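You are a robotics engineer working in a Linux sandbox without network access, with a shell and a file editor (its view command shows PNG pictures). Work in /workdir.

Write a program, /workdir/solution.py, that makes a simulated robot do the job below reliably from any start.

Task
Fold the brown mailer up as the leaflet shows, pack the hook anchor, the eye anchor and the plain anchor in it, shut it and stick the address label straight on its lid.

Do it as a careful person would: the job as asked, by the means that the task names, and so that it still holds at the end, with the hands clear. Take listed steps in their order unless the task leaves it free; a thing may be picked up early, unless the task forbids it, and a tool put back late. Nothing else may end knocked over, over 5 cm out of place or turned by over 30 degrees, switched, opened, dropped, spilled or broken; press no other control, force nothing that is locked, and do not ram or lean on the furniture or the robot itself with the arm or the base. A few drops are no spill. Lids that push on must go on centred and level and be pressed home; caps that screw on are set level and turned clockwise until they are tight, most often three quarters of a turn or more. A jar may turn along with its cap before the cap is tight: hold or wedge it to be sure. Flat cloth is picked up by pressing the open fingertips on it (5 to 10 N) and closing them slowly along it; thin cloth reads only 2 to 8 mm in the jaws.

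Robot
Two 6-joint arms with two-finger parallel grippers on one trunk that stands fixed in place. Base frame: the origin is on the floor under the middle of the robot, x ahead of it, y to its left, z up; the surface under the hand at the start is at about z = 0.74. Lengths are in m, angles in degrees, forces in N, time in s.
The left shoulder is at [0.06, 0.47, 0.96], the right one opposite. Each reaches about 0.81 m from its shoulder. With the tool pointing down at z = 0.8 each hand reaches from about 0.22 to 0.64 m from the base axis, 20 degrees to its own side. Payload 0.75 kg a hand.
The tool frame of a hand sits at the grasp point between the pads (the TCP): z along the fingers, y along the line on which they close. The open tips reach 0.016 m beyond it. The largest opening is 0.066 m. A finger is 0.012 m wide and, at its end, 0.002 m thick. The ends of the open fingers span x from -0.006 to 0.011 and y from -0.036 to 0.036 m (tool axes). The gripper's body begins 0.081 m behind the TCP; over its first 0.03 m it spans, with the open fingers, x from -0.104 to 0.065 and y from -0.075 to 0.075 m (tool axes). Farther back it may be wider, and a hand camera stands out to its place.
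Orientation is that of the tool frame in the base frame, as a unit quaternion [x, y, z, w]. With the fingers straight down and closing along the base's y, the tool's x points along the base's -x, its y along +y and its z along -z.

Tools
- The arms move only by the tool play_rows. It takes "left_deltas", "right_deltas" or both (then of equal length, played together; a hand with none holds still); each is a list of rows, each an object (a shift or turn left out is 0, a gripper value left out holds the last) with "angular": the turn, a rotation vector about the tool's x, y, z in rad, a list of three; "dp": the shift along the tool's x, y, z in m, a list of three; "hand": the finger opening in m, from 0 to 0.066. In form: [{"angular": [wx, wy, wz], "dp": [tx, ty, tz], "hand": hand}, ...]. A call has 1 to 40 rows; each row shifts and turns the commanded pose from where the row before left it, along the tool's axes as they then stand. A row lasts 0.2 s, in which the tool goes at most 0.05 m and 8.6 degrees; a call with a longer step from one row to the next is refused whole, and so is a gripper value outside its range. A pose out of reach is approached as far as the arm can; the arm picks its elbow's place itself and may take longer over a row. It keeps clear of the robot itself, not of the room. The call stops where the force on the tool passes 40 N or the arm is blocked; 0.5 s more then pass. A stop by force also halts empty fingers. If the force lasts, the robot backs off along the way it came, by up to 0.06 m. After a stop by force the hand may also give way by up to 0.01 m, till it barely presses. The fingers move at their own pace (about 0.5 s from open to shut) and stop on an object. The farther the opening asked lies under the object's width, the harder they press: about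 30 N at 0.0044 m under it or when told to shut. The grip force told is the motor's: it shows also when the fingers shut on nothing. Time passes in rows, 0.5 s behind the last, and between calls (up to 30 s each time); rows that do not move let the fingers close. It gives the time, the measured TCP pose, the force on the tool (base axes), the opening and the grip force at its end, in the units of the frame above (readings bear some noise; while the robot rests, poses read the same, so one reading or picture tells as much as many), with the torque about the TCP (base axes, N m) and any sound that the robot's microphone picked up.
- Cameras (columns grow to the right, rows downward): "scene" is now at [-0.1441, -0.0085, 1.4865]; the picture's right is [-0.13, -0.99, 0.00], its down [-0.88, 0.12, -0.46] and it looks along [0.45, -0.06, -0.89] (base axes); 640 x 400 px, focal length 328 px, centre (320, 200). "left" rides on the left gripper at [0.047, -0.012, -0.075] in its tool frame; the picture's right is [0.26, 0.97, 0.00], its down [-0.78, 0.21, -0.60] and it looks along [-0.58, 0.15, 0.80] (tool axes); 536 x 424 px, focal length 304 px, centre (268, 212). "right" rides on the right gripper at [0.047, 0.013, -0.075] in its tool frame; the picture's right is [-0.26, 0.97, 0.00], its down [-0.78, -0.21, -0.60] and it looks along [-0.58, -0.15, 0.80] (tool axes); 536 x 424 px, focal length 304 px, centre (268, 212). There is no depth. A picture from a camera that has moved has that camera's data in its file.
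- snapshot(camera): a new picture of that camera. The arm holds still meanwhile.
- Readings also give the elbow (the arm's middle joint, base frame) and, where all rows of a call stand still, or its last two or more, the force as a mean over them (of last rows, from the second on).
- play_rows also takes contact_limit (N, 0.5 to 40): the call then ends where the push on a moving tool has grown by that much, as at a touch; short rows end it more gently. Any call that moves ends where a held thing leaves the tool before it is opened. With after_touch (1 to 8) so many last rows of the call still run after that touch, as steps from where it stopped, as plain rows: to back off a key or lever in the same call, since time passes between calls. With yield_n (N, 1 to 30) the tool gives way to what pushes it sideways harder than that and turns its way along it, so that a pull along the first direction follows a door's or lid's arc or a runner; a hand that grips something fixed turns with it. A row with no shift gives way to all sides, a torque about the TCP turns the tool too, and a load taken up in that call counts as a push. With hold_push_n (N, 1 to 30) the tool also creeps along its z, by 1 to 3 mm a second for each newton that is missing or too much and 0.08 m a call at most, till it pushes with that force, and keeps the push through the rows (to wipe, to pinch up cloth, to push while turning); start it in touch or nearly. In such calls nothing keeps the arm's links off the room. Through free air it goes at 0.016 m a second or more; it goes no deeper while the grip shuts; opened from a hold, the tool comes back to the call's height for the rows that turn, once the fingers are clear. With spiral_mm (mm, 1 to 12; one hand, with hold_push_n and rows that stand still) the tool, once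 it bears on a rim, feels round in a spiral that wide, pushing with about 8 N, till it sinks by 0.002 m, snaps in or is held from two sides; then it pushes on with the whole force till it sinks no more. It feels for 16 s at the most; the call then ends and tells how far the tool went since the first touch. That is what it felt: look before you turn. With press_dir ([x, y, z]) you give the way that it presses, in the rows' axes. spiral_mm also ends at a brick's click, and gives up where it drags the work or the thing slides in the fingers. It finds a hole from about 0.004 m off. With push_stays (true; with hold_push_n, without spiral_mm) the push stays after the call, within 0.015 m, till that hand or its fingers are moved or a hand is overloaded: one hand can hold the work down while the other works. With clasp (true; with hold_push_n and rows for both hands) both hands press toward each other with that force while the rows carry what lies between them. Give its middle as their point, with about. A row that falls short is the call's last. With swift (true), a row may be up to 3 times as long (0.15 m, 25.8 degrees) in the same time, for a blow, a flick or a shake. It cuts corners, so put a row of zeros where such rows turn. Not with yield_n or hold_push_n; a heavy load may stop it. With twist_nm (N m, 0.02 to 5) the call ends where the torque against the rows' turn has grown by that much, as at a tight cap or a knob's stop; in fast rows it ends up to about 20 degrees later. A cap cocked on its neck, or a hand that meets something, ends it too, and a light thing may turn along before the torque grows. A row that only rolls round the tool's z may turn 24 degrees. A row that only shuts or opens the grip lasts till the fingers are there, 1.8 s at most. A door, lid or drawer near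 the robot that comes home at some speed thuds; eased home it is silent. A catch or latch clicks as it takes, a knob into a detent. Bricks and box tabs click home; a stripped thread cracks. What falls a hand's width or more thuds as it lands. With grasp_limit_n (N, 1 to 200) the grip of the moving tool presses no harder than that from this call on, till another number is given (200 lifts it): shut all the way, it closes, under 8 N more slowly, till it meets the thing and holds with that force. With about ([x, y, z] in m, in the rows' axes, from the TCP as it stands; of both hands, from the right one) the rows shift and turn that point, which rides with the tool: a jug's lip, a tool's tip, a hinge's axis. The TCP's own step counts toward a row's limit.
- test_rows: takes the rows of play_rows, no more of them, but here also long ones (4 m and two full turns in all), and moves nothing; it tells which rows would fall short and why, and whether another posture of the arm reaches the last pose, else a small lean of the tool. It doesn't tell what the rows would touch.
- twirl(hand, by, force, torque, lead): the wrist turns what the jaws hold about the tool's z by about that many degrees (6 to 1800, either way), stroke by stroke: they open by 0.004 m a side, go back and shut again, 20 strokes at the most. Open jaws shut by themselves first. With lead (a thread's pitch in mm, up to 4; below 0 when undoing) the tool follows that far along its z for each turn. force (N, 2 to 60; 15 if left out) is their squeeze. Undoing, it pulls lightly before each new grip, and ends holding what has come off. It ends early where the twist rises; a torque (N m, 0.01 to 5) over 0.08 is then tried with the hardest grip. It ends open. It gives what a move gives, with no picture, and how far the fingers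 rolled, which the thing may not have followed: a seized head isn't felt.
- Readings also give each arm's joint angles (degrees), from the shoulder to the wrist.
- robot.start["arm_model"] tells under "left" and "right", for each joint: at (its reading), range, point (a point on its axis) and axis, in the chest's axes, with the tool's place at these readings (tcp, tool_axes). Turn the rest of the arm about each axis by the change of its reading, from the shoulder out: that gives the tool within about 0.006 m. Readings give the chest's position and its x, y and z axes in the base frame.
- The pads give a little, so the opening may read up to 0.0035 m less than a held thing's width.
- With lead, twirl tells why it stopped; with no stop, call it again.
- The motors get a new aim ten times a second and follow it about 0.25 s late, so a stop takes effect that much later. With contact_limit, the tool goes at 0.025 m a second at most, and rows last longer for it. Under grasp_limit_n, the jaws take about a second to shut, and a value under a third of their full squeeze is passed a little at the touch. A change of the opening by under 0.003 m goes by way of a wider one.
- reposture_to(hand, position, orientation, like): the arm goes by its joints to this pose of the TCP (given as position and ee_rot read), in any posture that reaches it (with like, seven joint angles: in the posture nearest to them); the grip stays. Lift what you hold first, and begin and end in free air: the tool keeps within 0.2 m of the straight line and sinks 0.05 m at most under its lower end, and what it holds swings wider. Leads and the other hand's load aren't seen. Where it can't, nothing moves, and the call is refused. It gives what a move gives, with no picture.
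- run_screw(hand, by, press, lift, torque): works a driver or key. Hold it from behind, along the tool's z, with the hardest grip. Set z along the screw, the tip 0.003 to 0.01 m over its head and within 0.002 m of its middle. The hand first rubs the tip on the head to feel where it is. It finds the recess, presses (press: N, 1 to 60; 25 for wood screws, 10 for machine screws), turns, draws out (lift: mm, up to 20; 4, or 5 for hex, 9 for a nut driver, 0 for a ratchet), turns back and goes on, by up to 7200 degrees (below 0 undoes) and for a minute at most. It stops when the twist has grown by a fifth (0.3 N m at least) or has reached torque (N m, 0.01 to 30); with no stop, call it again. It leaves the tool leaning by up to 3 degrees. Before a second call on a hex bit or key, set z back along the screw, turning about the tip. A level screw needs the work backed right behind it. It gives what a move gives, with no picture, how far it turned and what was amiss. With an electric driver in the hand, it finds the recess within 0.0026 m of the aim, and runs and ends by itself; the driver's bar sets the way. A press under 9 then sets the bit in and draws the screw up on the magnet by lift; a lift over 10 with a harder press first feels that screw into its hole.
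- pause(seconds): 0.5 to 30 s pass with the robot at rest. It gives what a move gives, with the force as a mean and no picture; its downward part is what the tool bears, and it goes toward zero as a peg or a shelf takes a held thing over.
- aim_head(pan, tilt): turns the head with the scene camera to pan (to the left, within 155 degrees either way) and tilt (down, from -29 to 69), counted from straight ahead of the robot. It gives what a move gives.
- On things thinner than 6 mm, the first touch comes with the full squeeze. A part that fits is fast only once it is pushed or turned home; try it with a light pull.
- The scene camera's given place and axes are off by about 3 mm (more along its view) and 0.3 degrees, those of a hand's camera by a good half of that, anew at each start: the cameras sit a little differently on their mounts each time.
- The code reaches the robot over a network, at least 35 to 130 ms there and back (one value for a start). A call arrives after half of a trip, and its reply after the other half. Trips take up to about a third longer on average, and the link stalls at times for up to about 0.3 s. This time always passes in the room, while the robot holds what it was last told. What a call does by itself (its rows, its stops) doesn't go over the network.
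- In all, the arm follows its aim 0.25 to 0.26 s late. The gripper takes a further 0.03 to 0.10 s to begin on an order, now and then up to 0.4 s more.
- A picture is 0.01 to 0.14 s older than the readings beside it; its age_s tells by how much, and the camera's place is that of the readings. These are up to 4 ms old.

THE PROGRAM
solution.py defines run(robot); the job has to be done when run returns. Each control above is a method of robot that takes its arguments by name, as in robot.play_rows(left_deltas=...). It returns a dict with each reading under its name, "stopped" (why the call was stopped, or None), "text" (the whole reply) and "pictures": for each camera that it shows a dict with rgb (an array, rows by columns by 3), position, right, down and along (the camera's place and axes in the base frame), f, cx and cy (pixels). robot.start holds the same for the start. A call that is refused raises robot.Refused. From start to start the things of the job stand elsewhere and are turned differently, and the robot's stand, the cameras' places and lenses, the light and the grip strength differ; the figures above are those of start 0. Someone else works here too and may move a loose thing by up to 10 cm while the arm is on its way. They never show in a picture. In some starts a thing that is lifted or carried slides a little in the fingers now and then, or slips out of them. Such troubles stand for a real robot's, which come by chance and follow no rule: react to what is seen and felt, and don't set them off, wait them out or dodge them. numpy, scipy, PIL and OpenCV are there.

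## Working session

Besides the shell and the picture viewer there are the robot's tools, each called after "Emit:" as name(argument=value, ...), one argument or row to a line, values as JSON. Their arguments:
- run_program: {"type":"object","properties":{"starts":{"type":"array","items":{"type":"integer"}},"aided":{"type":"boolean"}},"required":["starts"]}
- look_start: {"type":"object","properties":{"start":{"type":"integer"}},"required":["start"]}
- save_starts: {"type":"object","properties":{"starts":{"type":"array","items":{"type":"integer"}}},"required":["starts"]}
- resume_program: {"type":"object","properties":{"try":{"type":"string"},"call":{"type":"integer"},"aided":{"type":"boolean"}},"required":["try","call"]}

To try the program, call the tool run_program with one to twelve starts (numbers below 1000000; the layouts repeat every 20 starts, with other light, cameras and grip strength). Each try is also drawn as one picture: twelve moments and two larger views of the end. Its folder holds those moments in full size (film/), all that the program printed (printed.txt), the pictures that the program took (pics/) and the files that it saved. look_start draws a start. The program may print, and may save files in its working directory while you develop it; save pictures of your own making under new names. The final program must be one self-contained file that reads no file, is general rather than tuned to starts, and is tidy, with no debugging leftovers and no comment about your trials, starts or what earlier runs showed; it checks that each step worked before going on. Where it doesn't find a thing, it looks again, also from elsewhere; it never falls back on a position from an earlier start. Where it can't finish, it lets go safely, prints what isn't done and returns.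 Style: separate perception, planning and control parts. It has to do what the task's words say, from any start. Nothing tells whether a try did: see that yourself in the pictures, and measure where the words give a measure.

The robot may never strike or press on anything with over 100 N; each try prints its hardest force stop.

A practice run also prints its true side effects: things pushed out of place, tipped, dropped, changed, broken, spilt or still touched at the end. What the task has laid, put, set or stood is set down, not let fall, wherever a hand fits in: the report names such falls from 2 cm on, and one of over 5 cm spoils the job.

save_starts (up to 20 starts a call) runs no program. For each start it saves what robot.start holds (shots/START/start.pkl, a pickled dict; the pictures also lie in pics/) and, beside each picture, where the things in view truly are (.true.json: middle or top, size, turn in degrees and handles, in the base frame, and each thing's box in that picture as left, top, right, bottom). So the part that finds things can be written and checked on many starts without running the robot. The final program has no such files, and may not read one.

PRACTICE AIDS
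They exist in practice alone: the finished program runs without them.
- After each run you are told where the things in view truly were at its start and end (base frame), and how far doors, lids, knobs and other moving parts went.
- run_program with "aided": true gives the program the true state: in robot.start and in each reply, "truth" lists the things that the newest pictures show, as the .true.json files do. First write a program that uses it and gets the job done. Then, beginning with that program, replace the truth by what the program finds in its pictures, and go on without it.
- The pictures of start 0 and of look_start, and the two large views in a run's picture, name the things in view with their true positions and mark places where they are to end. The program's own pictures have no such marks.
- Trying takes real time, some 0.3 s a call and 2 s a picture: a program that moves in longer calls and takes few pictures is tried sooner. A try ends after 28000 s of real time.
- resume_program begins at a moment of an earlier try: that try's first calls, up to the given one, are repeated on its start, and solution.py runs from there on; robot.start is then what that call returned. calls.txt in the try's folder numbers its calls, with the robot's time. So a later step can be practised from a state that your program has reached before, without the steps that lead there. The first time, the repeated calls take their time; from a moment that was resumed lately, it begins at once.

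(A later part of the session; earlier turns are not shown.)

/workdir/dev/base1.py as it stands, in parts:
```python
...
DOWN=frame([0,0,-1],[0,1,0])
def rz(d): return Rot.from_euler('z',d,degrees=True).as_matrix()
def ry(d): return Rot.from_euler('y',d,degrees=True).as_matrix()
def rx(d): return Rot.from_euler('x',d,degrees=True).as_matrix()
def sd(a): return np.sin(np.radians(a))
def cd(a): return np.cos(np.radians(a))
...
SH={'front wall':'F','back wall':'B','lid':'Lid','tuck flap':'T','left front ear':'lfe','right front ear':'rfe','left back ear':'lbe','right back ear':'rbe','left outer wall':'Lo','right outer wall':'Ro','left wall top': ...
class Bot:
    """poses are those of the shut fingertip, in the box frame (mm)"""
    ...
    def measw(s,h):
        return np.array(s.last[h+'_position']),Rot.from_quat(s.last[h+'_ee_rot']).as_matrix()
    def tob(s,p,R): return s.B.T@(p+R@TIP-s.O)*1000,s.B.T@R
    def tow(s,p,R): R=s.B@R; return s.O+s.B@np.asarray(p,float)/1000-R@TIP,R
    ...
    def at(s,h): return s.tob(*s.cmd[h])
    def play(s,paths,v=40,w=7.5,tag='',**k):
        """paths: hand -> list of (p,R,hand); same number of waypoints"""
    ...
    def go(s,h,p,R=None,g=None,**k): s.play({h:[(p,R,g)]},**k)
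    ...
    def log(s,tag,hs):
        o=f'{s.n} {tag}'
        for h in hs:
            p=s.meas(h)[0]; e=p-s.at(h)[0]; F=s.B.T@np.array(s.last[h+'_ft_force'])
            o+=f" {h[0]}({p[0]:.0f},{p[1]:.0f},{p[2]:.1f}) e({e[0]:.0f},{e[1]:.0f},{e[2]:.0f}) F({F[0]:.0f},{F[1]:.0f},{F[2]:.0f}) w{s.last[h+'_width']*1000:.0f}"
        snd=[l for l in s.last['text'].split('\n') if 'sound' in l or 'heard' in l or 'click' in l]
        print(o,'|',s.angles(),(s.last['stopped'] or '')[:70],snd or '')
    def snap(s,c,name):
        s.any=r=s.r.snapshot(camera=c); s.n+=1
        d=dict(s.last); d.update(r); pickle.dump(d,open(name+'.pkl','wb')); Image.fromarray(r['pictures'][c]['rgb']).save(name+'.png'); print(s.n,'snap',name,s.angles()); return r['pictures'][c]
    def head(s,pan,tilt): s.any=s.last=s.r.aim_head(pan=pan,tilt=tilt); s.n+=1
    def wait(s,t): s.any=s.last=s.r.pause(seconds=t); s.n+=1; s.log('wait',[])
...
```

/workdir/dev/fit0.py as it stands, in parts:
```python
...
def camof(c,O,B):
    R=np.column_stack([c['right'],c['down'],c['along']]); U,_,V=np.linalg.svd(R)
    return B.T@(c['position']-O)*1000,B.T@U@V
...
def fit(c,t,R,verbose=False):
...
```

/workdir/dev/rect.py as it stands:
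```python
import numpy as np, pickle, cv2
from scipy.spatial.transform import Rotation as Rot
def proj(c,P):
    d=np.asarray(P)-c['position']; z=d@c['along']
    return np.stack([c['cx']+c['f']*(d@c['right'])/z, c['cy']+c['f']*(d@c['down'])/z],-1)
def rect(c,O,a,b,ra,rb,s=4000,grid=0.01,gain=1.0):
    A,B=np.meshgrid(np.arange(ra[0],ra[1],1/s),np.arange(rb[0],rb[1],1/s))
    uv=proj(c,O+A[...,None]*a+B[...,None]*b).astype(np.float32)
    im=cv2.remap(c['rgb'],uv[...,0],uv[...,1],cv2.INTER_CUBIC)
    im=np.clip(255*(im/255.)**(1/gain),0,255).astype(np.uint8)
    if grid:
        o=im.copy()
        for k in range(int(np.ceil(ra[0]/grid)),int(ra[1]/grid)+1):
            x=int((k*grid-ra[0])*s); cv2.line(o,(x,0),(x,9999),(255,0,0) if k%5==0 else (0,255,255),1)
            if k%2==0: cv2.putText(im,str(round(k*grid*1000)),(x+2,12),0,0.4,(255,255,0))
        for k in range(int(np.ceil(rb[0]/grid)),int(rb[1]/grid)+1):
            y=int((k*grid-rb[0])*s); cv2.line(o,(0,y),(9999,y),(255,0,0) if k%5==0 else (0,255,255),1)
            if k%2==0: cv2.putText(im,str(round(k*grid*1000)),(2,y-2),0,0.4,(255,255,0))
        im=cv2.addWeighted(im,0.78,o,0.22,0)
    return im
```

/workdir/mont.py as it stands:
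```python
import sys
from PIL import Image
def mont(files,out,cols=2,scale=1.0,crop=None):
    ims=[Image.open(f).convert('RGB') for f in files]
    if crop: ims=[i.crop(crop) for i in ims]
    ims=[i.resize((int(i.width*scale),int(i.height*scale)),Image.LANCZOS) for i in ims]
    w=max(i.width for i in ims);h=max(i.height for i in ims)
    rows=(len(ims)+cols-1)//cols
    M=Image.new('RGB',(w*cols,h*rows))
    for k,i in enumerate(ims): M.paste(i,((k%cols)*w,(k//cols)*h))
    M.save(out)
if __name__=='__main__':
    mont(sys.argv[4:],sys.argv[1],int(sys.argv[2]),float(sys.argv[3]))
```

```bash
cd /workdir; cat > dev/kin.py <<'E'
def fk(h,q):
    s=-1 if h=='left' else 1
    R=rz(s*q[0])@ry(q[1]); p=np.array([.06,-s*.47,.96])+R@[0.05955,0,0.3]
    R=R@ry(q[2]); p=p+R@[0,0,0.3]
    R=R@rz(s*q[3])@ry(q[4])@rz(s*q[5])
    return p+R@[0,0,0.2],R
def ik(h,p,R,near=None):
    s=-1 if h=='left' else 1
    w=p-0.2*R[:,2]-np.array([.06,-s*.47,.96]); yaw=np.degrees(np.arctan2(w[1],w[0])); r=np.hypot(w[0],w[1]); d=np.linalg.norm(w)
    a=np.hypot(0.05955,0.3); off=np.degrees(np.arctan2(0.05955,0.3))
    c=(d*d-a*a-.09)/(2*a*.3)
    if abs(c)>1: return None
    e=np.degrees(np.arccos(c)); q1=np.degrees(np.arctan2(r,w[2])-np.arctan2(.3*sd(e),a+.3*cd(e)))-off; q2=e+off
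    M=(rz(yaw)@ry(q1+q2)).T@R
    q=np.array([s*yaw,q1,q2,s*np.degrees(np.arctan2(M[1,2],M[0,2])),np.degrees(np.arccos(np.clip(M[2,2],-1,1))),s*np.degrees(np.arctan2(M[2,1],-M[2,0]))])
    if near is not None:
        alt=q+[0,0,0,180,-2*q[4],180]; c=[]
        for x in (q,alt):
            x=x.copy(); x[[3,5]]=near[[3,5]]+(x[[3,5]]-near[[3,5]]+180)%360-180; c.append(x)
        q=min(c,key=lambda x:abs(x-near).sum())
    return q
E
cat dev/base1.py dev/kin.py > solution.py; cat >> solution.py <<'E'
def run(robot):
    b=Bot(robot); rng=np.random.default_rng(0); D=[]
    import os
    def rec(tag):
        D.append((tag,b.last['clock'],{h:(b.cmd[h],b.measw(h),b.last[h+'_joint angles'],b.last[h+'_ft_force']) for h in ('left','right')}))
    b.log=lambda *a:None
    rec('start')
    t0=time.time()
    b.play({'left':[((0,160,80),rx(-30)@DOWN,0)],'right':[((0,-160,80),rx(30)@DOWN,0)]}); rec('m')
    for i in range(36):
        P={}
        for h,s in(('left',1),('right',-1)):
            if i%6==0:
                P[h]=[(np.array([0,s*160,80])+rng.uniform(-40,40,3),rz(rng.uniform(-40,40))@ry(rng.uniform(-20,20))@rx(-s*rng.uniform(0,45))@DOWN,0)]
            else:
                d=np.zeros(3); d[rng.integers(3)]=rng.choice([-1,1])*rng.choice([3,6,12,20]); P[h]=[(b.at(h)[0]+d,None,0)]
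        b.play(P,v=[40,10,3][(i//6)%3] if i%6 else 40); rec('m')
        if i%6 in(0,5):
            for t in (0.5,1,2,4,8): b.wait(t); rec('w')
    pickle.dump(D,open('D.pkl','wb')); print(time.time()-t0)
E
```

```text
(no output)
```

Emit:
run_program(
  starts=[18],
  aided=true,
)

```text
start 18: the program ran to its end; ended at 273 s after 97 calls; force stops 0; side effects: none; picture: runs/007_start18/film.png
truly, at the start (base frame, m): brown mailer middle [0.323, -0.007, 0.741], turned -89.0 degrees; hook anchor middle [0.396, -0.319, 0.755], turned -90.0 degrees; brown mailer inside top [0.327, -0.006, 0.743], turned -89.0 degrees; eye anchor middle [0.461, -0.319, 0.755], turned -90.0 degrees; plain anchor middle [0.527, -0.3, 0.756], turned -90.0 degrees; address label middle [0.493, 0.302, 0.815], turned -59.0 degrees; brown mailer left outer wall middle [0.321, 0.121, 0.741], turned to -0.0 degrees (shut 90.0, open 0.0); brown mailer left wall top middle [0.321, 0.153, 0.741], turned to 0.0 degrees (shut 90.0, open 0.0); brown mailer left back ear middle [0.406, 0.114, 0.741], turned to 0.0 degrees (shut 90.0, open 0.0); brown mailer left inner wall middle [0.321, 0.185, 0.741], turned to 0.0 degrees (shut 90.0, open 0.0); brown mailer left front ear middle [0.237, 0.112, 0.741], turned to -0.0 degrees (shut 90.0, open 0.0); brown mailer back wall middle [0.408, -0.006, 0.741], turned to -0.0 degrees (shut 90.0, open 0.0); brown mailer front wall middle [0.237, -0.007, 0.741], turned to 0.0 degrees (shut 90.0, open 0.0); brown mailer left lid wing middle [0.492, 0.104, 0.741], turned to 0.0 degrees (shut 90.0, open 0.0); brown mailer lid middle [0.492, -0.005, 0.741], turned to -0.0 degrees (shut 90.0, open 0.0); brown mailer right inner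 wall middle [0.325, -0.198, 0.741], turned to 0.0 degrees (shut 90.0, open 0.0)
truly, at the end (base frame, m): brown mailer middle [0.323, -0.007, 0.741], turned -89.0 degrees; hook anchor middle [0.396, -0.319, 0.755], turned -90.0 degrees; brown mailer inside top [0.327, -0.006, 0.743], turned -89.0 degrees; eye anchor middle [0.461, -0.319, 0.755], turned -90.0 degrees; plain anchor middle [0.527, -0.3, 0.756], turned -90.0 degrees; address label middle [0.493, 0.302, 0.815], turned -59.0 degrees; brown mailer right outer wall middle [0.324, -0.134, 0.741], turned to -0.0 degrees (shut 90.0, open 0.0); brown mailer right wall top middle [0.325, -0.166, 0.741], turned to 0.0 degrees (shut 90.0, open 0.0); brown mailer right inner wall middle [0.325, -0.198, 0.741], turned to 0.0 degrees (shut 90.0, open 0.0); brown mailer right back ear middle [0.408, -0.125, 0.741], turned to 0.0 degrees (shut 90.0, open 0.0); brown mailer right front ear middle [0.24, -0.127, 0.741], turned to -0.0 degrees (shut 90.0, open 0.0); brown mailer left inner wall middle [0.321, 0.185, 0.741], turned to 0.0 degrees (shut 90.0, open 0.0); brown mailer left wall top middle [0.321, 0.153, 0.741], turned to 0.0 degrees (shut 90.0, open 0.0); brown mailer left outer wall middle [0.321, 0.121, 0.741], turned to -0.0 degrees (shut 90.0, open 0.0); brown mailer back wall middle [0.408, -0.006, 0.741], turned to -0.0 degrees (shut 90.0, open 0.0); brown mailer right lid wing middle [0.494, -0.113, 0.741], turned to 0.0 degrees (shut 90.0, open 0.0)
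truly, parts that move: brown mailer left outer wall turns from 90 (shut) to 0 (open) degrees: -0 at the start, -0 to -0 on the way, -0 at the end; brown mailer left wall top turns from 90 (shut) to 0 (open) degrees: 0 at the start, 0 to 0 on the way, 0 at the end; brown mailer left back ear turns from 90 (shut) to 0 (open) degrees: 0 at the start, 0 to 0 on the way, 0 at the end; brown mailer left inner wall turns from 90 (shut) to 0 (open) degrees: 0 at the start, 0 to 0 on the way, 0 at the end; brown mailer left front ear turns from 90 (shut) to 0 (open) degrees: -0 at the start, -0 to -0 on the way, -0 at the end; brown mailer back wall turns from 90 (shut) to 0 (open) degrees: -0 at the start, -0 to -0 on the way, -0 at the end; brown mailer front wall turns from 90 (shut) to 0 (open) degrees: 0 at the start, 0 to 0 on the way, 0 at the end; brown mailer left lid wing turns from 90 (shut) to 0 (open) degrees: 0 at the start, 0 to 0 on the way, 0 at the end
343.1419177055359
```

```bash
cd /workdir; cat dev/base1.py dev/kin.py > dev/bk.py; python3 - <<'E'
import sys; sys.path.insert(0,'dev')
from bk import *
np.set_printoptions(precision=2,suppress=True,linewidth=200,formatter={'float':lambda x:f'{x:5.2f}'})
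D=pickle.load(open('runs/007_start18/D.pkl','rb'))
for h in ('left',):
    prev=None
    for tag,t,d in D[:52]:
        c,m,q,F=d[h]; q=np.delete(q,2); qc=ik(h,*c,q); qm=ik(h,*m,q)
        print(tag,f'{t:5.1f}',(qc-prev) if prev is not None and tag=='m' else ' '*37,qm-qc,(m[0]-c[0])*1000,F); prev=qc
E
```

```text
start   0.0                                       [ 0.00  0.00  0.00  0.00  0.00  0.00] [ 0.00  0.00  0.00] [-0.5, -0.2, 0.0]
m   2.0 [-14.87 -9.51 60.42 49.54 -62.91 -54.92] [ 0.57 -0.34 -0.92 -0.61  0.04  0.84] [ 2.23 -6.12  6.04] [0.3, -1.4, 3.6]
m   4.1 [-6.34 25.47 -31.06 -6.70 39.60 -22.83] [ 0.49 -0.46  0.23  0.48 -0.20  0.37] [-2.31 -3.88  3.09] [-8.7, 4.4, 3.4]
w   5.2                                       [ 0.53 -0.33 -0.08  0.26  0.04  0.45] [-2.01 -4.08  3.09] [-8.7, 4.4, 3.0]
w   6.9                                       [ 0.49 -0.37  0.01  0.37 -0.06  0.30] [-1.81 -4.08  3.19] [-8.1, 4.5, 3.3]
w   9.5                                       [ 0.48 -0.32 -0.10  0.35 -0.01  0.33] [-1.41 -4.18  3.19] [-7.3, 2.2, 2.8]
w  14.1                                       [ 0.47 -0.31 -0.12  0.36 -0.11  0.29] [-1.01 -4.28  2.99] [-4.7, 2.5, 2.5]
w  22.8                                       [ 0.38 -0.20 -0.31  0.30 -0.01  0.30] [-0.11 -4.08  2.89] [-3.8, 1.2, 1.0]
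m  23.6 [ 2.03  1.59 -3.34  0.54  0.25  2.44] [-0.03 -0.38 -0.06 -0.10  0.09 -0.23] [ 1.14 -0.28  2.99] [-8.8, 6.1, 2.9]
m  24.4 [-0.21  0.35 -0.74 -0.19  0.39  0.16] [ 0.14 -0.31 -0.00  0.28  0.05 -0.25] [-0.26 -1.94  2.89] [-9.1, 5.2, 3.3]
m  25.3 [ 0.59  0.51 -1.06  0.14  0.10  0.75] [-0.21 -0.46  0.23  0.17 -0.11 -0.46] [ 1.53  0.46  2.89] [-8.9, 7.2, 3.1]
m  26.1 [ 0.21 -0.35  0.74  0.19 -0.39 -0.16] [-0.09 -0.05 -0.75 -0.09  0.17 -0.13] [ 3.83 -1.79  2.99] [4.3, -1.9, 0.5]
m  27.0 [ 0.00  1.54 -0.19  0.34 -0.98 -0.99] [-0.10 -0.53 -0.40  0.00  0.04  0.32] [ 3.83 -1.79  5.39] [0.8, 0.9, 4.1]
w  28.1                                       [-0.09 -0.53 -0.32  0.06 -0.05  0.35] [ 3.63 -1.79  5.09] [-0.6, 0.9, 3.3]
w  29.8                                       [-0.07 -0.54 -0.25  0.09 -0.10  0.32] [ 3.33 -1.79  4.89] [-0.3, -0.2, 2.5]
w  32.4                                       [-0.06 -0.39 -0.39  0.05  0.02  0.28] [ 3.23 -1.89  4.39] [-0.1, 1.1, 4.5]
w  37.0                                       [-0.01 -0.33 -0.35  0.09  0.02  0.26] [ 2.53 -1.99  3.79] [-0.4, 1.0, 2.7]
w  45.7                                       [ 0.03 -0.23 -0.36  0.12  0.05  0.26] [ 2.03 -2.09  3.19] [-1.1, 0.8, 1.5]
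m  48.1 [10.51 -25.26 19.03 -45.27 -22.97 84.44] [-0.20  0.48 -0.05  0.47 -0.33 -0.57] [ 0.55 -0.17 -3.19] [6.3, -5.3, -4.0]
w  49.2                                       [-0.19  0.46 -0.06  0.25 -0.28 -0.41] [ 0.85  0.23 -2.99] [6.1, -5.7, -4.2]
w  50.9                                       [-0.17  0.43 -0.03  0.25 -0.27 -0.39] [ 0.65  0.23 -2.89] [6.5, -4.6, -3.8]
w  53.5                                       [-0.15  0.38 -0.00  0.24 -0.26 -0.35] [ 0.45  0.23 -2.69] [6.6, -4.5, -4.1]
w  58.1                                       [-0.15  0.25  0.18  0.20 -0.48 -0.32] [ 0.35  0.43 -2.49] [5.0, -2.8, -3.5]
w  66.8                                       [-0.07  0.13  0.21  0.20 -0.38 -0.38] [-0.25  0.23 -1.79] [3.1, -3.3, -3.5]
m  67.6 [ 0.00 -0.66 -0.34  0.02  0.99 -0.03] [-0.06  0.57  0.36  0.11 -0.31 -0.30] [-1.55  1.83 -5.79] [2.4, -1.4, -4.8]
m  68.7 [-1.22 -1.32  2.13  0.20 -0.83 -1.33] [ 0.24  0.70 -0.24  0.17 -0.33  0.09] [-0.54 -2.56 -3.79] [5.6, -9.2, -3.0]
m  69.7 [ 2.17 -2.10  3.33 -0.42 -1.19  2.47] [-0.36  0.46 -0.23  0.29 -0.12 -0.60] [ 2.06  0.49 -2.09] [7.5, -7.5, -3.4]
m  70.5 [ 0.31  0.34 -0.53 -0.05  0.20  0.34] [-0.29  0.07  0.36  0.26 -0.31 -0.39] [ 0.00  1.99 -1.99] [0.8, 1.7, -2.0]
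m  71.4 [ 0.00  0.35  0.17 -0.01 -0.52  0.02] [-0.27 -0.29  0.17  0.19 -0.08 -0.33] [ 0.80  1.19  1.31] [0.9, 1.3, -0.1]
w  72.5                                       [-0.29 -0.31  0.20  0.29 -0.19 -0.42] [ 0.90  0.99  1.31] [0.5, 0.2, -0.6]
w  74.2                                       [-0.28 -0.31  0.18  0.28 -0.17 -0.41] [ 0.90  0.89  1.41] [0.0, 0.3, 0.5]
w  76.8                                       [-0.26 -0.31  0.17  0.28 -0.17 -0.38] [ 0.80  0.79  1.41] [1.0, 0.2, -1.1]
w  81.4                                       [-0.25 -0.26  0.13  0.28 -0.17 -0.37] [ 0.90  0.59  1.31] [1.6, 0.1, -0.2]
w  90.1                                       [-0.18 -0.34  0.24  0.22 -0.36 -0.26] [ 0.70  0.29  1.41] [0.8, 0.2, 0.4]
m  91.5 [12.55  7.39 -7.23 -12.15  4.59 28.83] [-0.10 -0.69  0.61 -0.06 -0.22 -0.18] [-0.23  1.96  2.50] [-4.5, 7.8, 2.4]
w  92.6                                       [-0.10 -0.52  0.28 -0.05  0.06 -0.10] [ 0.27  1.26  2.60] [-4.3, 7.8, 1.3]
w  94.3                                       [-0.10 -0.47  0.18 -0.04  0.11 -0.12] [ 0.47  0.96  2.70] [-3.2, 7.1, 0.8]
w  96.9                                       [-0.13 -0.52  0.22 -0.01 -0.00 -0.17] [ 0.67  0.86  2.90] [-2.8, 7.3, 0.9]
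w 101.5                                       [-0.09 -0.42 -0.01  0.01  0.13 -0.16] [ 0.87 -0.04  3.10] [-2.0, 4.8, 1.1]
w 110.2                                       [-0.02 -0.42  0.01 -0.12 -0.01  0.00] [ 0.87 -0.54  3.10] [-1.2, 4.0, 1.2]
m 111.0 [ 0.00 -0.34 -0.13  0.10  0.46 -0.15] [-0.04 -0.03  0.10 -0.14 -0.12  0.05] [ 0.47  0.46 -0.10] [1.2, 0.4, -1.2]
m 113.1 [-0.21 -0.39  0.67 -0.05 -0.31 -0.12] [ 0.17  0.37 -0.59 -0.09  0.20  0.18] [ 0.52 -2.64 -0.10] [3.2, -5.3, -0.9]
m 114.1 [ 0.41  0.78 -1.34  0.09  0.62  0.25] [-0.30 -0.41  0.36 -0.15  0.07 -0.09] [ 1.32  2.96  1.50] [-4.6, 8.2, 0.6]
m 115.2 [ 0.00  0.68  0.26 -0.19 -0.91  0.29] [-0.28 -0.56  0.12 -0.01  0.23 -0.24] [ 1.62  1.56  3.60] [-3.5, 7.3, 2.6]
m 117.3 [-2.36  1.52 -2.66  0.34  0.67 -2.74] [ 0.28 -0.56  0.38 -0.22  0.05  0.38] [-1.88  0.11  2.70] [-6.1, 8.4, 1.9]
w 118.4                                       [ 0.23 -0.53  0.29 -0.08  0.13  0.37] [-1.78  0.01  2.80] [-6.5, 7.6, 0.4]
w 120.1                                       [ 0.24 -0.56  0.33 -0.20 -0.01  0.47] [-1.48 -0.19  2.90] [-5.9, 6.2, 2.1]
w 122.7                                       [ 0.20 -0.50  0.22 -0.18  0.02  0.41] [-0.98 -0.39  2.90] [-4.8, 6.4, 1.7]
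w 127.3                                       [ 0.15 -0.48  0.17 -0.14 -0.07  0.34] [-0.48 -0.69  3.00] [-3.8, 4.4, 1.3]
w 136.0                                       [ 0.08 -0.41  0.03 -0.12 -0.00  0.25] [ 0.22 -0.89  3.10] [-3.7, 3.5, 0.1]
m 138.0 [-23.27 -8.03 14.39 58.99 -1.81 -90.85] [ 0.35 -0.28 -0.54 -0.12 -0.24  0.27] [ 2.22 -3.68  3.96] [1.3, -2.2, 2.1]
w 139.2                                       [ 0.29 -0.27 -0.45  0.27 -0.05 -0.05] [ 1.42 -3.88  4.16] [1.8, -1.9, 2.3]
```

```bash
cd /workdir; cat > dev/base2.py <<'E'
LAG=np.array([0.40,0.55,0.55,0.25,0.2,0.4])
class Bot2(Bot):
    """goal poses are true ones; commands lead by the joints' friction"""
    def __init__(s,robot,dq=None):
        super().__init__(robot)
        s.dq=dq or {h:np.zeros(6) for h in s.cmd}
        s.q={h:s.qm(h) for h in s.cmd}; s.sg={h:np.zeros(6) for h in s.cmd}
        s.goal={h:s.meas(h) for h in s.cmd}; s.bias={h:np.zeros(6) for h in s.cmd}
    def qm(s,h):
        q=np.delete(s.last[h+'_joint angles'],2); r=ik(h,*s.measw(h),q)
        return q if r is None else r
    def meas(s,h): return s.tob(*fk(h,s.qm(h)+s.dq[h]))
    def at(s,h): return s.goal[h]
    def box(s):
        g={h:s.tow(*s.goal[h]) for h in getattr(s,'goal',{})}
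        super().box()
        for h in g: s.goal[h]=s.tob(*g[h])
    def home(s,h,p,R):
        P,Rw=fk(h,ik(h,*s.tow(p,R),s.q[h])-s.dq[h]); s.q[h]=ik(h,P,Rw,s.q[h])
        s.any=s.last=s.r.reposture_to(hand=h,position=P.tolist(),orientation=Rot.from_matrix(Rw).as_quat().tolist(),like=np.insert(s.q[h],2,0).tolist()); s.n+=1
        s.cmd[h]=(P,Rw); s.goal[h]=(np.array(p,float),R); s.log('home',[h])
    def play(s,paths,v=40,w=7,tag='',quiet=False,**k):
        rows={h:[] for h in paths}; m=max(len(x) for x in paths.values())
        cur={h:s.at(h) for h in paths}; trace={h:[] for h in paths}; cm=dict(s.cmd)
        for i in range(m):
            n=1; seg={}
            for h,P in paths.items():
                wp=P[min(i,len(P)-1)]; p0,R0=cur[h]
                p=p0 if wp[0] is None else np.asarray(wp[0],float); R=R0 if wp[1] is None else wp[1]
                rv=Rot.from_matrix(R0.T@R).as_rotvec(); seg[h]=(p0,R0,p,R,rv,wp[2] if len(wp)>2 else None)
                vv=wp[3] if len(wp)>3 else v
                n=max(n,int(np.ceil(max(np.linalg.norm(p-p0)/vv,np.degrees(np.linalg.norm(rv))/w)-1e-6)))
            for h,(p0,R0,p,R,rv,g) in seg.items():
                for j in range(1,n+1):
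                    gl=(p0+(p-p0)*j/n,R0@Rot.from_rotvec(rv*j/n).as_matrix())
                    q=ik(h,*s.tow(*gl),s.q[h])
                    if q is None: raise Exception(f'out of reach {h} {gl[0]}')
                    q=q-s.dq[h]; s.sg[h]=np.clip(s.sg[h]+(q-s.q[h])/0.08,-1,1); s.q[h]=q
                    a=cm[h]; b=cm[h]=fk(h,q+LAG*s.sg[h]+s.bias[h])
                    r={'dp':(a[1].T@(b[0]-a[0])).tolist(),'angular':Rot.from_matrix(a[1].T@b[1]).as_rotvec().tolist()}
                    if g is not None: r['hand']=g/1000
                    rows[h].append(r); trace[h].append((b,gl))
                cur[h]=(p,R)
        N=len(next(iter(rows.values())))
        for i in range(0,N,40):
            s.any=s.last=s.r.play_rows(**{h+'_deltas':rows[h][i:i+40] for h in rows},**k); s.n+=1
            for h in rows: s.cmd[h],s.goal[h]=trace[h][min(i+39,N-1)]
            short=[l for l in s.last['text'].split('\n') if 'short' in l]
            if s.last['stopped'] or short:
                if short: print('   !!',short)
                for h in rows: s.cmd[h]=s.measw(h); s.goal[h]=s.meas(h); s.q[h]=s.qm(h); s.sg[h]*=0
                break
        if not quiet: s.log(tag,list(rows))
    def angles(s):
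        T={SH[t['name'][13:]]:t['now'] for t in s.any.get('truth',[]) if t['name'][13:] in SH}
        o=' '.join(f'{n}={T[n]:.0f}' for n in SH.values() if n in T and abs(T[n])>0.5)
        for t in s.any.get('truth',[]):
            if t['name']=='brown mailer':
                c=s.B.T@(np.array(t['centre'])-s.O)*1000
                o+=f" box({c[0]:.0f},{c[1]:.0f},{c[2]:.0f} y{t['yaw']:.0f} t{t['tilt']})"
        return o
E
cat dev/base1.py dev/kin.py dev/base2.py > dev/bk.py
python3 - <<'E'
import sys; sys.path.insert(0,'/workdir/dev')
import fit0
from fit0 import *
from bk import *
for s in (1,-1):
    fit0.L+=[((58.2,s*100),(58.2,s*142)),((-58.2,s*100),(-58.2,s*142))]
O=np.array([0.3229,-0.0068,0.74]);B=rz(0.7)
for h,ks in (('left',(0,2,3,4,6,7)),('right',(8,10,11,12,14,15))):
    D=[]
    for k in ks:
        r=pickle.load(open(f'/workdir/runs/006_start18/c{k}.pkl','rb')); c=r['pictures'][h]
        t0,R0=camof(c,O,B); t,R,q=fit(c,t0,R0)
        p,Rt=np.array(r[h+'_position']),Rot.from_quat(r[h+'_ee_rot']).as_matrix()
        Dm=B@R@R0.T@B.T; pt=O+B@t/1000+Dm@(p-c['position'])
        q0=ik(h,p,Rt,np.delete(r[h+'_joint angles'],2)); print(k,q,ik(h,pt,Dm@Rt,q0)-q0); D.append((q0,pt,Dm@Rt))
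    def res(x):
        o=[]
        for q,p,R in D:
            P,Rr=fk(h,q+x); o+=list((P-p)*1000)+list(2*np.degrees(Rot.from_matrix(Rr@R.T).as_rotvec()))
        return o
    s=least_squares(res,np.zeros(6)); print(h,s.x); print(s.fun.reshape(-1,6).round(1))
E
```

```text
0 (58, np.float64(0.04191008585096512)) [-0.0003 -0.07   -0.0721  0.9755 -0.6144  3.4266]
2 (32, np.float64(0.046865871457789865)) [ 0.1463  0.1249 -0.3838  0.7606 -0.4749  3.7964]
3 (31, np.float64(0.04404262745129017)) [-0.3539 -0.7228  1.2263  1.4976 -1.3994  2.6223]Traceback (most recent call last):
  File "<stdin>", line 15, in <module>
TypeError: unsupported operand type(s) for -: 'NoneType' and 'float'
```

```bash
cd /workdir; cat > /tmp/a.py <<'E'
import sys; sys.path.insert(0,'/workdir/dev')
import fit0
from fit0 import *
from bk import *
for s in (1,-1):
    fit0.L+=[((58.2,s*100),(58.2,s*142)),((-58.2,s*100),(-58.2,s*142))]
O=np.array([0.3229,-0.0068,0.74]);B=rz(0.7)
for h,ks in (('left',(0,2,3,4,6,7)),('right',(8,10,11,12,14,15))):
    D=[]
    for k in ks:
        r=pickle.load(open(f'/workdir/runs/006_start18/c{k}.pkl','rb')); c=r['pictures'][h]
        t0,R0=camof(c,O,B); t,R,q=fit(c,t0,R0)
        p,Rt=np.array(r[h+'_position']),Rot.from_quat(r[h+'_ee_rot']).as_matrix()
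        Dm=B@R@R0.T@B.T; pt=O+B@t/1000+Dm@(p-c['position'])
        q0=ik(h,p,Rt,np.delete(r[h+'_joint angles'],2)); D.append((q0,pt,Dm@Rt))
    for mode in (0,1):
        def res(x):
            o=[]
            for q,p,R in D:
                P,Rr=fk(h,q+x[:6]); P=P+Rr@x[6:]/1000*mode; o+=list((P-p)*1000)+list(2*np.degrees(Rot.from_matrix(Rr@R.T).as_rotvec()))
            return o
        s=least_squares(res,np.zeros(9)); print(h,s.x.round(2)); print(s.fun.reshape(-1,6).round(1))
E
python3 /tmp/a.py
```

```text
left [-0.05 -0.22  0.22  1.03 -0.72  3.31  0.    0.    0.  ]
[[-0.2  0.6 -0.1 -0.1  0.1 -0.1]
 [ 0.   1.4  0.5 -0.6  0.4 -0.1]
 [-0.2 -1.5 -0.1  1.3 -0.3  0.1]
 [-1.  -0.3 -0.9 -0.6 -1.5 -0.2]
 [ 1.7  0.3 -0.2 -0.7  0.5  0.1]
 [-0.2 -0.1  0.5 -0.1  0.6  0.2]]
left [-0.06 -0.24  0.36  1.01 -0.74  3.28 -0.12 -0.78 -0.55]
[[ 0.   0.3 -0.1  0.1  0.2 -0.1]
 [ 0.3  1.2  0.5 -0.4  0.5 -0.2]
 [-0.1 -1.7 -0.   1.4 -0.2  0.1]
 [-0.8 -0.7 -0.8 -0.4 -1.4 -0.2]
 [ 1.   0.4 -0.1 -0.5  0.6  0.1]
 [ 0.4  0.4  0.6  0.1  0.7  0.1]]
right [ 0.2   0.62 -0.74 -1.92  0.22  1.41  0.    0.    0.  ]
[[-1.1 -0.6  0.1  0.3 -0.5 -0.5]
 [-0.6  0.7  0.5  0.4 -0.  -0.4]
 [-1.2 -1.8 -0.3  0.8 -0.5 -0.3]
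 [-0.7 -2.4  0.2  0.6  0.6 -0.5]
 [ 1.2 -2.1 -1.4  1.3 -0.5 -0.3]
 [-0.2  4.2  0.   0.8 -1.7  1.4]]
right [ 0.38  0.39 -0.31 -1.88  0.39  1.56 -3.63  1.15 -0.67]
[[-0.1 -0.1 -0.3 -0.3 -0.  -0.3]
 [ 0.2  0.8  0.  -0.3  0.4 -0.2]
 [-0.3 -0.9 -0.5  0.3  0.1 -0.1]
 [ 0.5 -0.9  0.6  0.1  1.2 -0.4]
 [-0.8  0.4 -0.8  0.7 -0.  -0.3]
 [-0.1  0.4  0.9  0.2 -1.3  1.4]]
```

```bash
cd /workdir; cat >> dev/base2.py <<'E'
DQ18={'left':np.array([-0.06,-0.24,0.36,1.01,-0.74,3.28]),'right':np.array([0.38,0.39,-0.31,-1.88,0.39,1.56])}
def fing(p,R,side,g):
    """pose of the midpoint when finger `side` (sign of tool y) has its tip at p"""
    return np.asarray(p,float)-side*R[:,1]*g/2
E
cat dev/base1.py dev/kin.py dev/base2.py > dev/bk.py; cat dev/bk.py > solution.py; cat >> solution.py <<'E'
def run(robot):
    b=Bot2(robot,DQ18)
    b.head(0,60)
    RR=rx(30)@DOWN; RL=rx(-35)@DOWN
    b.home('left',(0,235,120),RL); b.home('right',(0,-40,120),RR)
    b.snap('scene','s')
    b.play({'left':[((0,235,30),RL,0)],'right':[((0,-40,20),RR,0)]})
    b.go('right',(0,-40,3),v=5); b.go('right',(0,-40,-12),v=5)
    for tilt,g,dz in ((35,0,-5),(45,66,-5),(20,66,-5)):
        R=rx(-tilt)@DOWN; print('--',tilt,g)
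        P=lambda v,z:fing((0,v,z),R,1,g)
        b.go('left',P(230,20),R,g,quiet=True)
        b.play({'left':[(P(228,3),R,g),(P(228,dz),R,g)]},v=5)
        b.go('left',P(219,dz),v=3)
        b.go('left',P(213,dz),v=3)
        b.go('left',P(207,dz),v=3)
        b.go('left',P(207,5),v=3)
        b.snap('left',f'a{tilt}')
        b.go('left',P(205,15),v=3)
        b.go('left',P(200,30),v=3)
        b.go('left',P(235,20),v=10)
E
```

```text
(no output)
```

Emit:
run_program(
  starts=[18],
  aided=true,
)

```text
start 18: the program ran to its end; ended at 54 s after 37 calls; force stops 8, the hardest at 47 N; side effects: parcel is still touched; picture: runs/008_start18/film.png
truly, at the start (base frame, m): brown mailer middle [0.323, -0.007, 0.741], turned -89.0 degrees; hook anchor middle [0.396, -0.319, 0.755], turned -90.0 degrees; brown mailer inside top [0.327, -0.006, 0.743], turned -89.0 degrees; eye anchor middle [0.461, -0.319, 0.755], turned -90.0 degrees; plain anchor middle [0.527, -0.3, 0.756], turned -90.0 degrees; address label middle [0.493, 0.302, 0.815], turned -59.0 degrees; brown mailer left outer wall middle [0.321, 0.121, 0.741], turned to -0.0 degrees (shut 90.0, open 0.0); brown mailer left wall top middle [0.321, 0.153, 0.741], turned to 0.0 degrees (shut 90.0, open 0.0); brown mailer left back ear middle [0.406, 0.114, 0.741], turned to 0.0 degrees (shut 90.0, open 0.0); brown mailer left inner wall middle [0.321, 0.185, 0.741], turned to 0.0 degrees (shut 90.0, open 0.0); brown mailer left front ear middle [0.237, 0.112, 0.741], turned to -0.0 degrees (shut 90.0, open 0.0); brown mailer back wall middle [0.408, -0.006, 0.741], turned to -0.0 degrees (shut 90.0, open 0.0); brown mailer front wall middle [0.237, -0.007, 0.741],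 turned to 0.0 degrees (shut 90.0, open 0.0); brown mailer left lid wing middle [0.492, 0.104, 0.741], turned to 0.0 degrees (shut 90.0, open 0.0); brown mailer lid middle [0.492, -0.005, 0.741], turned to -0.0 degrees (shut 90.0, open 0.0); brown mailer right inner wall middle [0.325, -0.198, 0.741], turned to 0.0 degrees (shut 90.0, open 0.0)
truly, at the end (base frame, m): brown mailer middle [0.335, -0.02, 0.742], turned -89.0 degrees; hook anchor middle [0.398, -0.328, 0.755], turned -87.0 degrees; brown mailer inside top [0.339, -0.02, 0.743], turned -89.0 degrees; eye anchor middle [0.463, -0.326, 0.755], turned -88.0 degrees; address label middle [0.493, 0.302, 0.815], turned -59.0 degrees; brown mailer left inner wall middle [0.33, 0.172, 0.742], turned to 0.6 degrees (shut 90.0, open 0.0); brown mailer left wall top middle [0.331, 0.14, 0.742], turned to 0.5 degrees (shut 90.0, open 0.0); brown mailer front wall middle [0.25, -0.022, 0.742], turned to 0.3 degrees (shut 90.0, open 0.0); brown mailer back wall middle [0.42, -0.018, 0.742], turned to -0.0 degrees (shut 90.0, open 0.0); brown mailer right outer wall middle [0.338, -0.147, 0.742], turned to 0.0 degrees (shut 90.0, open 0.0); brown mailer left outer wall middle [0.332, 0.108, 0.742], turned to 0.0 degrees (shut 90.0, open 0.0); brown mailer right front ear middle [0.253, -0.142, 0.742], turned to 0.0 degrees (shut 90.0, open 0.0); brown mailer right wall top middle [0.339, -0.18, 0.742], turned to 0.0 degrees (shut 90.0, open 0.0); brown mailer left front ear middle [0.248, 0.098, 0.742], turned to 0.0 degrees (shut 90.0, open 0.0); brown mailer left back ear middle [0.416, 0.102, 0.742], turned to 0.2 degrees (shut 90.0, open 0.0); brown mailer right inner wall middle [0.339, -0.211, 0.742], turned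 to 0.0 degrees (shut 90.0, open 0.0)
truly, parts that move: brown mailer left outer wall turns from 90 (shut) to 0 (open) degrees: -0 at the start, -0.1 to 7 on the way, 0 at the end; brown mailer left wall top turns from 90 (shut) to 0 (open) degrees: 0 at the start, -0.2 to 4.5 on the way, 0.5 at the end; brown mailer left back ear turns from 90 (shut) to 0 (open) degrees: 0 at the start, 0 to 0.2 on the way, 0.2 at the end; brown mailer left inner wall turns from 90 (shut) to 0 (open) degrees: 0 at the start, 0 to 4 on the way, 0.6 at the end; brown mailer left front ear turns from 90 (shut) to 0 (open) degrees: -0 at the start, -0 to -0 on the way, 0 at the end; brown mailer back wall turns from 90 (shut) to 0 (open) degrees: -0 at the start, -0 to 0.1 on the way, -0 at the end; brown mailer front wall turns from 90 (shut) to 0 (open) degrees: 0 at the start, 0 to 0.3 on the way, 0.3 at the end; brown mailer left lid wing turns from 90 (shut) to 0 (open) degrees: 0 at the start, 0 to 0 on the way, 0 at the end
,15) w0 |  box(4,8,1 y-90 t0)  
7  r(4,-34,3.6) e(4,6,16) F(-9,-14,31) w0 |  box(8,14,1 y-90 t0)  
-- 35 0
9  l(-1,225,6.7) e(0,0,0) F(-1,-0,1) w0 |  box(8,15,1 y-90 t0) stopped in row 6 (left hand): the force on the tool passed its limit a 
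10  l(3,221,5.3) e(0,0,0) F(-1,-0,-0) w0 |  box(11,11,1 y-90 t0) stopped in row 5 (left hand): the force on the tool passed its limit a 
11  l(7,216,4.6) e(7,3,10) F(-11,16,31) w0 |  box(12,8,2 y-90 t0)  
12  l(9,211,4.8) e(9,4,10) F(-10,15,29) w0 |  box(14,2,1 y-91 t0)  
13  l(2,210,5.6) e(2,3,1) F(7,-2,-5) w0 |  box(14,1,1 y-90 t0)  
14 snap a35  box(14,1,2 y-90 t0)
15  l(-4,208,10.8) e(-4,3,-4) F(3,-2,-7) w0 |  box(13,1,1 y-89 t0)  
16  l(-1,202,27.3) e(-1,2,-3) F(-1,3,-6) w0 |  box(13,1,1 y-89 t0)  
17  l(-3,237,17.0) e(-3,2,-3) F(-0,-1,2) w0 |  box(13,1,1 y-89 t0)  
-- 45 66
19  l(0,206,25.9) e(0,1,8) F(-9,15,30) w64 |  box(14,2,1 y-89 t0)  
20  l(1,205,26.5) e(0,0,0) F(3,1,2) w65 |  box(14,1,1 y-89 t0) stopped in row 3 (left hand): the force on the tool passed its limit a 
21  l(1,204,26.4) e(0,0,0) F(-2,0,-1) w65 |  box(14,1,1 y-89 t0) stopped in row 5 (left hand): the force on the tool passed its limit a 
22  l(4,203,26.5) e(0,0,0) F(1,-1,1) w65 |  box(14,1,1 y-89 t0) stopped in row 6 (left hand): the force on the tool passed its limit a 
23  l(3,188,27.4) e(3,4,-1) F(-6,6,3) w66 |  box(13,-7,1 y-89 t0)  
24 snap a45  box(13,-8,1 y-89 t0)
25  l(1,184,35.1) e(1,2,-3) F(6,0,-8) w66 | Lo=3 Lt=1 Li=1 box(13,-11,2 y-89 t0)  
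26  l(-0,180,49.9) e(-0,3,-3) F(-1,4,-7) w66 | Lo=7 Lt=4 Li=4 box(12,-13,2 y-89 t0)  
27  l(-3,212,42.2) e(-3,1,-1) F(2,-2,4) w65 | Li=1 box(12,-13,2 y-89 t0)  
-- 20 66
29  l(0,197,12.9) e(0,0,7) F(-9,13,30) w66 | Li=1 box(12,-13,2 y-89 t0)  
30  l(0,197,12.8) e(0,0,0) F(2,1,2) w66 | Li=1 box(12,-13,2 y-89 t0) stopped in row 3 (left hand): the force on the tool passed its limit a 
31  l(1,197,12.7) e(0,0,0) F(1,0,3) w66 | Li=1 box(12,-13,2 y-89 t0) stopped in row 6 (left hand): the force on the tool passed its limit a 
32  l(2,197,12.3) e(0,0,0) F(2,-0,3) w66 | Li=1 box(12,-13,2 y-89 t0) stopped in row 7 (left hand): the force on the tool passed its limit a 
33  l(-1,176,14.6) e(-1,0,-2) F(-6,7,3) w66 | Li=1 box(12,-13,2 y-89 t0)  
34 snap a20 Li=1 box(12,-13,2 y-89 t0)
35  l(-1,174,24.7) e(-1,-0,-2) F(2,0,-7) w66 | Li=1 box(12,-13,2 y-89 t0)  
36  l(-1,171,39.1) e(-1,2,-2) F(-1,2,-6) w66 | Li=1 box(12,-13,2 y-89 t0)  
37  l(-1,205,28.8) e(-1,1,-2) F(6,-6,-5) w66 | Li=1 box(12,-13,2 y-89 t0)
```

```bash
cd /workdir/runs/008_start18; head -n 16 printed.txt; python3 /workdir/mont.py /workdir/v/a.png 3 1 a35.png a45.png a20.png
```

```text
2 home l(-3,235,113.1) e(-3,0,-7) F(8,-4,-3) w66 |  box(0,0,1 y-89 t0)  
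3 home r(1,-43,116.2) e(1,-3,-4) F(1,0,4) w66 |  box(0,0,1 y-89 t0)  
4 snap s  box(0,0,1 y-89 t0)
5  l(-6,237,23.5) e(-6,2,-6) F(1,-2,4) w0 r(-4,-47,9.3) e(-4,-7,-11) F(1,1,4) w0 |  box(0,0,1 y-89 t0)  
6  r(0,-40,3.7) e(0,-0,1) F(-5,-7,15) w0 |  box(4,8,1 y-90 t0)  
7  r(4,-34,3.6) e(4,6,16) F(-9,-14,31) w0 |  box(8,14,1 y-90 t0)  
-- 35 0
9  l(-1,225,6.7) e(0,0,0) F(-1,-0,1) w0 |  box(8,15,1 y-90 t0) stopped in row 6 (left hand): the force on the tool passed its limit a 
10  l(3,221,5.3) e(0,0,0) F(-1,-0,-0) w0 |  box(11,11,1 y-90 t0) stopped in row 5 (left hand): the force on the tool passed its limit a 
11  l(7,216,4.6) e(7,3,10) F(-11,16,31) w0 |  box(12,8,2 y-90 t0)  
12  l(9,211,4.8) e(9,4,10) F(-10,15,29) w0 |  box(14,2,1 y-91 t0)  
13  l(2,210,5.6) e(2,3,1) F(7,-2,-5) w0 |  box(14,1,1 y-90 t0)  
14 snap a35  box(14,1,2 y-90 t0)
15  l(-4,208,10.8) e(-4,3,-4) F(3,-2,-7) w0 |  box(13,1,1 y-89 t0)  
16  l(-1,202,27.3) e(-1,2,-3) F(-1,3,-6) w0 |  box(13,1,1 y-89 t0)  
17  l(-3,237,17.0) e(-3,2,-3) F(-0,-1,2) w0 |  box(13,1,1 y-89 t0)  
```

```bash
cd /workdir; cat >> dev/kin.py <<'E'
def jac(h,q):
    p,R=fk(h,q); J=np.zeros((6,6))
    for i in range(6):
        d=np.zeros(6); d[i]=1e-3; p2,R2=fk(h,q+d)
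        J[:3,i]=(p2-p)/np.radians(1e-3); J[3:,i]=Rot.from_matrix(R2@R.T).as_rotvec()/np.radians(1e-3)
    return J
E
cat dev/base1.py dev/kin.py dev/base2.py > dev/bk.py; python3 - <<'E'
import sys; sys.path.insert(0,'dev')
from bk import *
from scipy.optimize import least_squares
np.set_printoptions(precision=2,suppress=True,linewidth=200)
D=pickle.load(open('runs/007_start18/D.pkl','rb'))
for h in ('left','right'):
    X=[]
    p0,R0=D[0][2][h][0]
    for tag,t,d in D:
        c,m,q,F=d[h]; q=np.delete(q,2); qm=ik(h,*m,q); qm=(qm+q)/2
        X.append((c,qm,np.linalg.inv(jac(h,qm)).T,np.array(F),tag))
    def res(x):
        o=[]; Ro=Rot.from_rotvec(np.radians(x[9:12])).as_matrix()
        for c,qm,Ji,F,tag in X:
            qc=ik(h,p0+x[6:9]/1000+Ro@(c[0]-p0),Ro@c[1],qm)
            o+=list((Ji@(x[:6]*np.radians(qc-qm)))[:3]+F)
        return np.r_[o,x[6:]*0.1]
    s=least_squares(res,np.r_[43,265,227,10,37,10,np.zeros(6)]); print(h,s.x,s.fun[:-6].reshape(-1,3).std(0),np.array([x[3] for x in X]).std(0))
E
```

```text
left [ 64.53 184.14 104.47  -5.06   8.41  10.55   0.31  -0.89   4.3   -1.13   0.08   0.11] [1.83 1.73 1.04] [4.39 4.33 2.67]
right [ 37.67 134.81  89.93  -5.07   3.43   3.63   0.4    1.69   1.24  -0.86  -0.82  -0.24] [2.21 1.86 0.88] [4.77 4.03 2.94]
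```

```bash
cd /workdir; cat dev/bk.py > solution.py; cat >> solution.py <<'E'
def run(robot):
    b=Bot(robot); rng=np.random.default_rng(0); D=[]
    def rec(tag):
        D.append((tag,dict(b.cmd),{k:v for k,v in b.last.items() if k not in('pictures','truth')}))
    b.log=lambda *a:None
    rec('start')
    b.play({'left':[((-30,260,80),rx(-30)@DOWN,0)],'right':[((-70,-260,80),rx(10)@DOWN,0)]}); rec('m')
    b.play({'left':[((-30,260,10),None,0)],'right':[((-70,-260,10),None,0)]}); rec('m')
    for i in range(30):
        P={}
        for h,p,R in(('left',(-30,260,0),rx(-30)@DOWN),('right',(-70,-260,0),rx(10)@DOWN)):
            P[h]=[(np.array(p)+[0,0,-8]+rng.uniform(-1,1,3)*[7,7,3],Rot.from_rotvec(rng.normal(size=3)*0.03).as_matrix()@R,0)]
        b.play(P); rec('m')
        if b.last['stopped']: print('stop',i); break
    b.play({'left':[((-30,260,60),rx(-30)@DOWN,0)],'right':[((-70,-260,60),rx(10)@DOWN,0)]}); rec('m')
    for i in range(12):
        P={}
        for h,s in(('left',1),('right',-1)):
            P[h]=[(np.array([0,s*160,120])+rng.uniform(-50,50,3),rz(rng.uniform(-40,40))@ry(rng.uniform(-20,20))@rx(-s*rng.uniform(0,45))@DOWN,0)]
        b.play(P); rec('m')
    pickle.dump(D,open('D.pkl','wb'))
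E
```

```text
(no output)
```

Emit:
run_program(
  starts=[18],
  aided=true,
)

```text
start 18: the program ran to its end; ended at 30 s after 16 calls; force stops 1, the hardest at 40 N; side effects: none; picture: runs/009_start18/film.png
truly, at the start (base frame, m): brown mailer middle [0.323, -0.007, 0.741], turned -89.0 degrees; hook anchor middle [0.396, -0.319, 0.755], turned -90.0 degrees; brown mailer inside top [0.327, -0.006, 0.743], turned -89.0 degrees; eye anchor middle [0.461, -0.319, 0.755], turned -90.0 degrees; plain anchor middle [0.527, -0.3, 0.756], turned -90.0 degrees; address label middle [0.493, 0.302, 0.815], turned -59.0 degrees; brown mailer left outer wall middle [0.321, 0.121, 0.741], turned to -0.0 degrees (shut 90.0, open 0.0); brown mailer left wall top middle [0.321, 0.153, 0.741], turned to 0.0 degrees (shut 90.0, open 0.0); brown mailer left back ear middle [0.406, 0.114, 0.741], turned to 0.0 degrees (shut 90.0, open 0.0); brown mailer left inner wall middle [0.321, 0.185, 0.741], turned to 0.0 degrees (shut 90.0, open 0.0); brown mailer left front ear middle [0.237, 0.112, 0.741], turned to -0.0 degrees (shut 90.0, open 0.0); brown mailer back wall middle [0.408, -0.006, 0.741], turned to -0.0 degrees (shut 90.0, open 0.0); brown mailer front wall middle [0.237, -0.007, 0.741], turned to 0.0 degrees (shut 90.0, open 0.0); brown mailer left lid wing middle [0.492, 0.104, 0.741], turned to 0.0 degrees (shut 90.0, open 0.0); brown mailer lid middle [0.492, -0.005, 0.741], turned to -0.0 degrees (shut 90.0, open 0.0); brown mailer right inner wall middle [0.325, -0.198, 0.741], turned to 0.0 degrees (shut 90.0, open 0.0)
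truly, at the end (base frame, m): brown mailer middle [0.323, -0.007, 0.741], turned -89.0 degrees; brown mailer inside top [0.327, -0.006, 0.743], turned -89.0 degrees; eye anchor middle [0.461, -0.319, 0.755], turned -90.0 degrees; address label middle [0.493, 0.302, 0.815], turned -59.0 degrees; brown mailer left inner wall middle [0.321, 0.185, 0.741], turned to 0.0 degrees (shut 90.0, open 0.0); brown mailer right inner wall middle [0.325, -0.198, 0.741], turned to 0.0 degrees (shut 90.0, open 0.0); brown mailer right wall top middle [0.325, -0.166, 0.741], turned to 0.0 degrees (shut 90.0, open 0.0); brown mailer left wall top middle [0.321, 0.153, 0.741], turned to 0.0 degrees (shut 90.0, open 0.0); brown mailer right outer wall middle [0.324, -0.134, 0.741], turned to -0.0 degrees (shut 90.0, open 0.0); brown mailer right front ear middle [0.24, -0.127, 0.741], turned to -0.0 degrees (shut 90.0, open 0.0); brown mailer left outer wall middle [0.321, 0.121, 0.741], turned to -0.0 degrees (shut 90.0, open 0.0); brown mailer left front ear middle [0.237, 0.112, 0.741], turned to -0.0 degrees (shut 90.0, open 0.0); brown mailer left back ear middle [0.406, 0.114, 0.741], turned to 0.0 degrees (shut 90.0, open 0.0); brown mailer right back ear middle [0.408, -0.125, 0.741], turned to 0.0 degrees (shut 90.0, open 0.0); brown mailer front wall middle [0.237, -0.007, 0.741], turned to 0.0 degrees (shut 90.0, open 0.0); brown mailer left lid wing middle [0.492, 0.104, 0.741], turned to 0.0 degrees (shut 90.0, open 0.0)
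truly, parts that move: brown mailer left outer wall turns from 90 (shut) to 0 (open) degrees: -0 at the start, -0 to -0 on the way, -0 at the end; brown mailer left wall top turns from 90 (shut) to 0 (open) degrees: 0 at the start, 0 to 0 on the way, 0 at the end; brown mailer left back ear turns from 90 (shut) to 0 (open) degrees: 0 at the start, 0 to 0 on the way, 0 at the end; brown mailer left inner wall turns from 90 (shut) to 0 (open) degrees: 0 at the start, 0 to 0 on the way, 0 at the end; brown mailer left front ear turns from 90 (shut) to 0 (open) degrees: -0 at the start, -0 to -0 on the way, -0 at the end; brown mailer back wall turns from 90 (shut) to 0 (open) degrees: -0 at the start, -0 to -0 on the way, -0 at the end; brown mailer front wall turns from 90 (shut) to 0 (open) degrees: 0 at the start, 0 to 0 on the way, 0 at the end; brown mailer left lid wing turns from 90 (shut) to 0 (open) degrees: 0 at the start, 0 to 0 on the way, 0 at the end
stop 0
```

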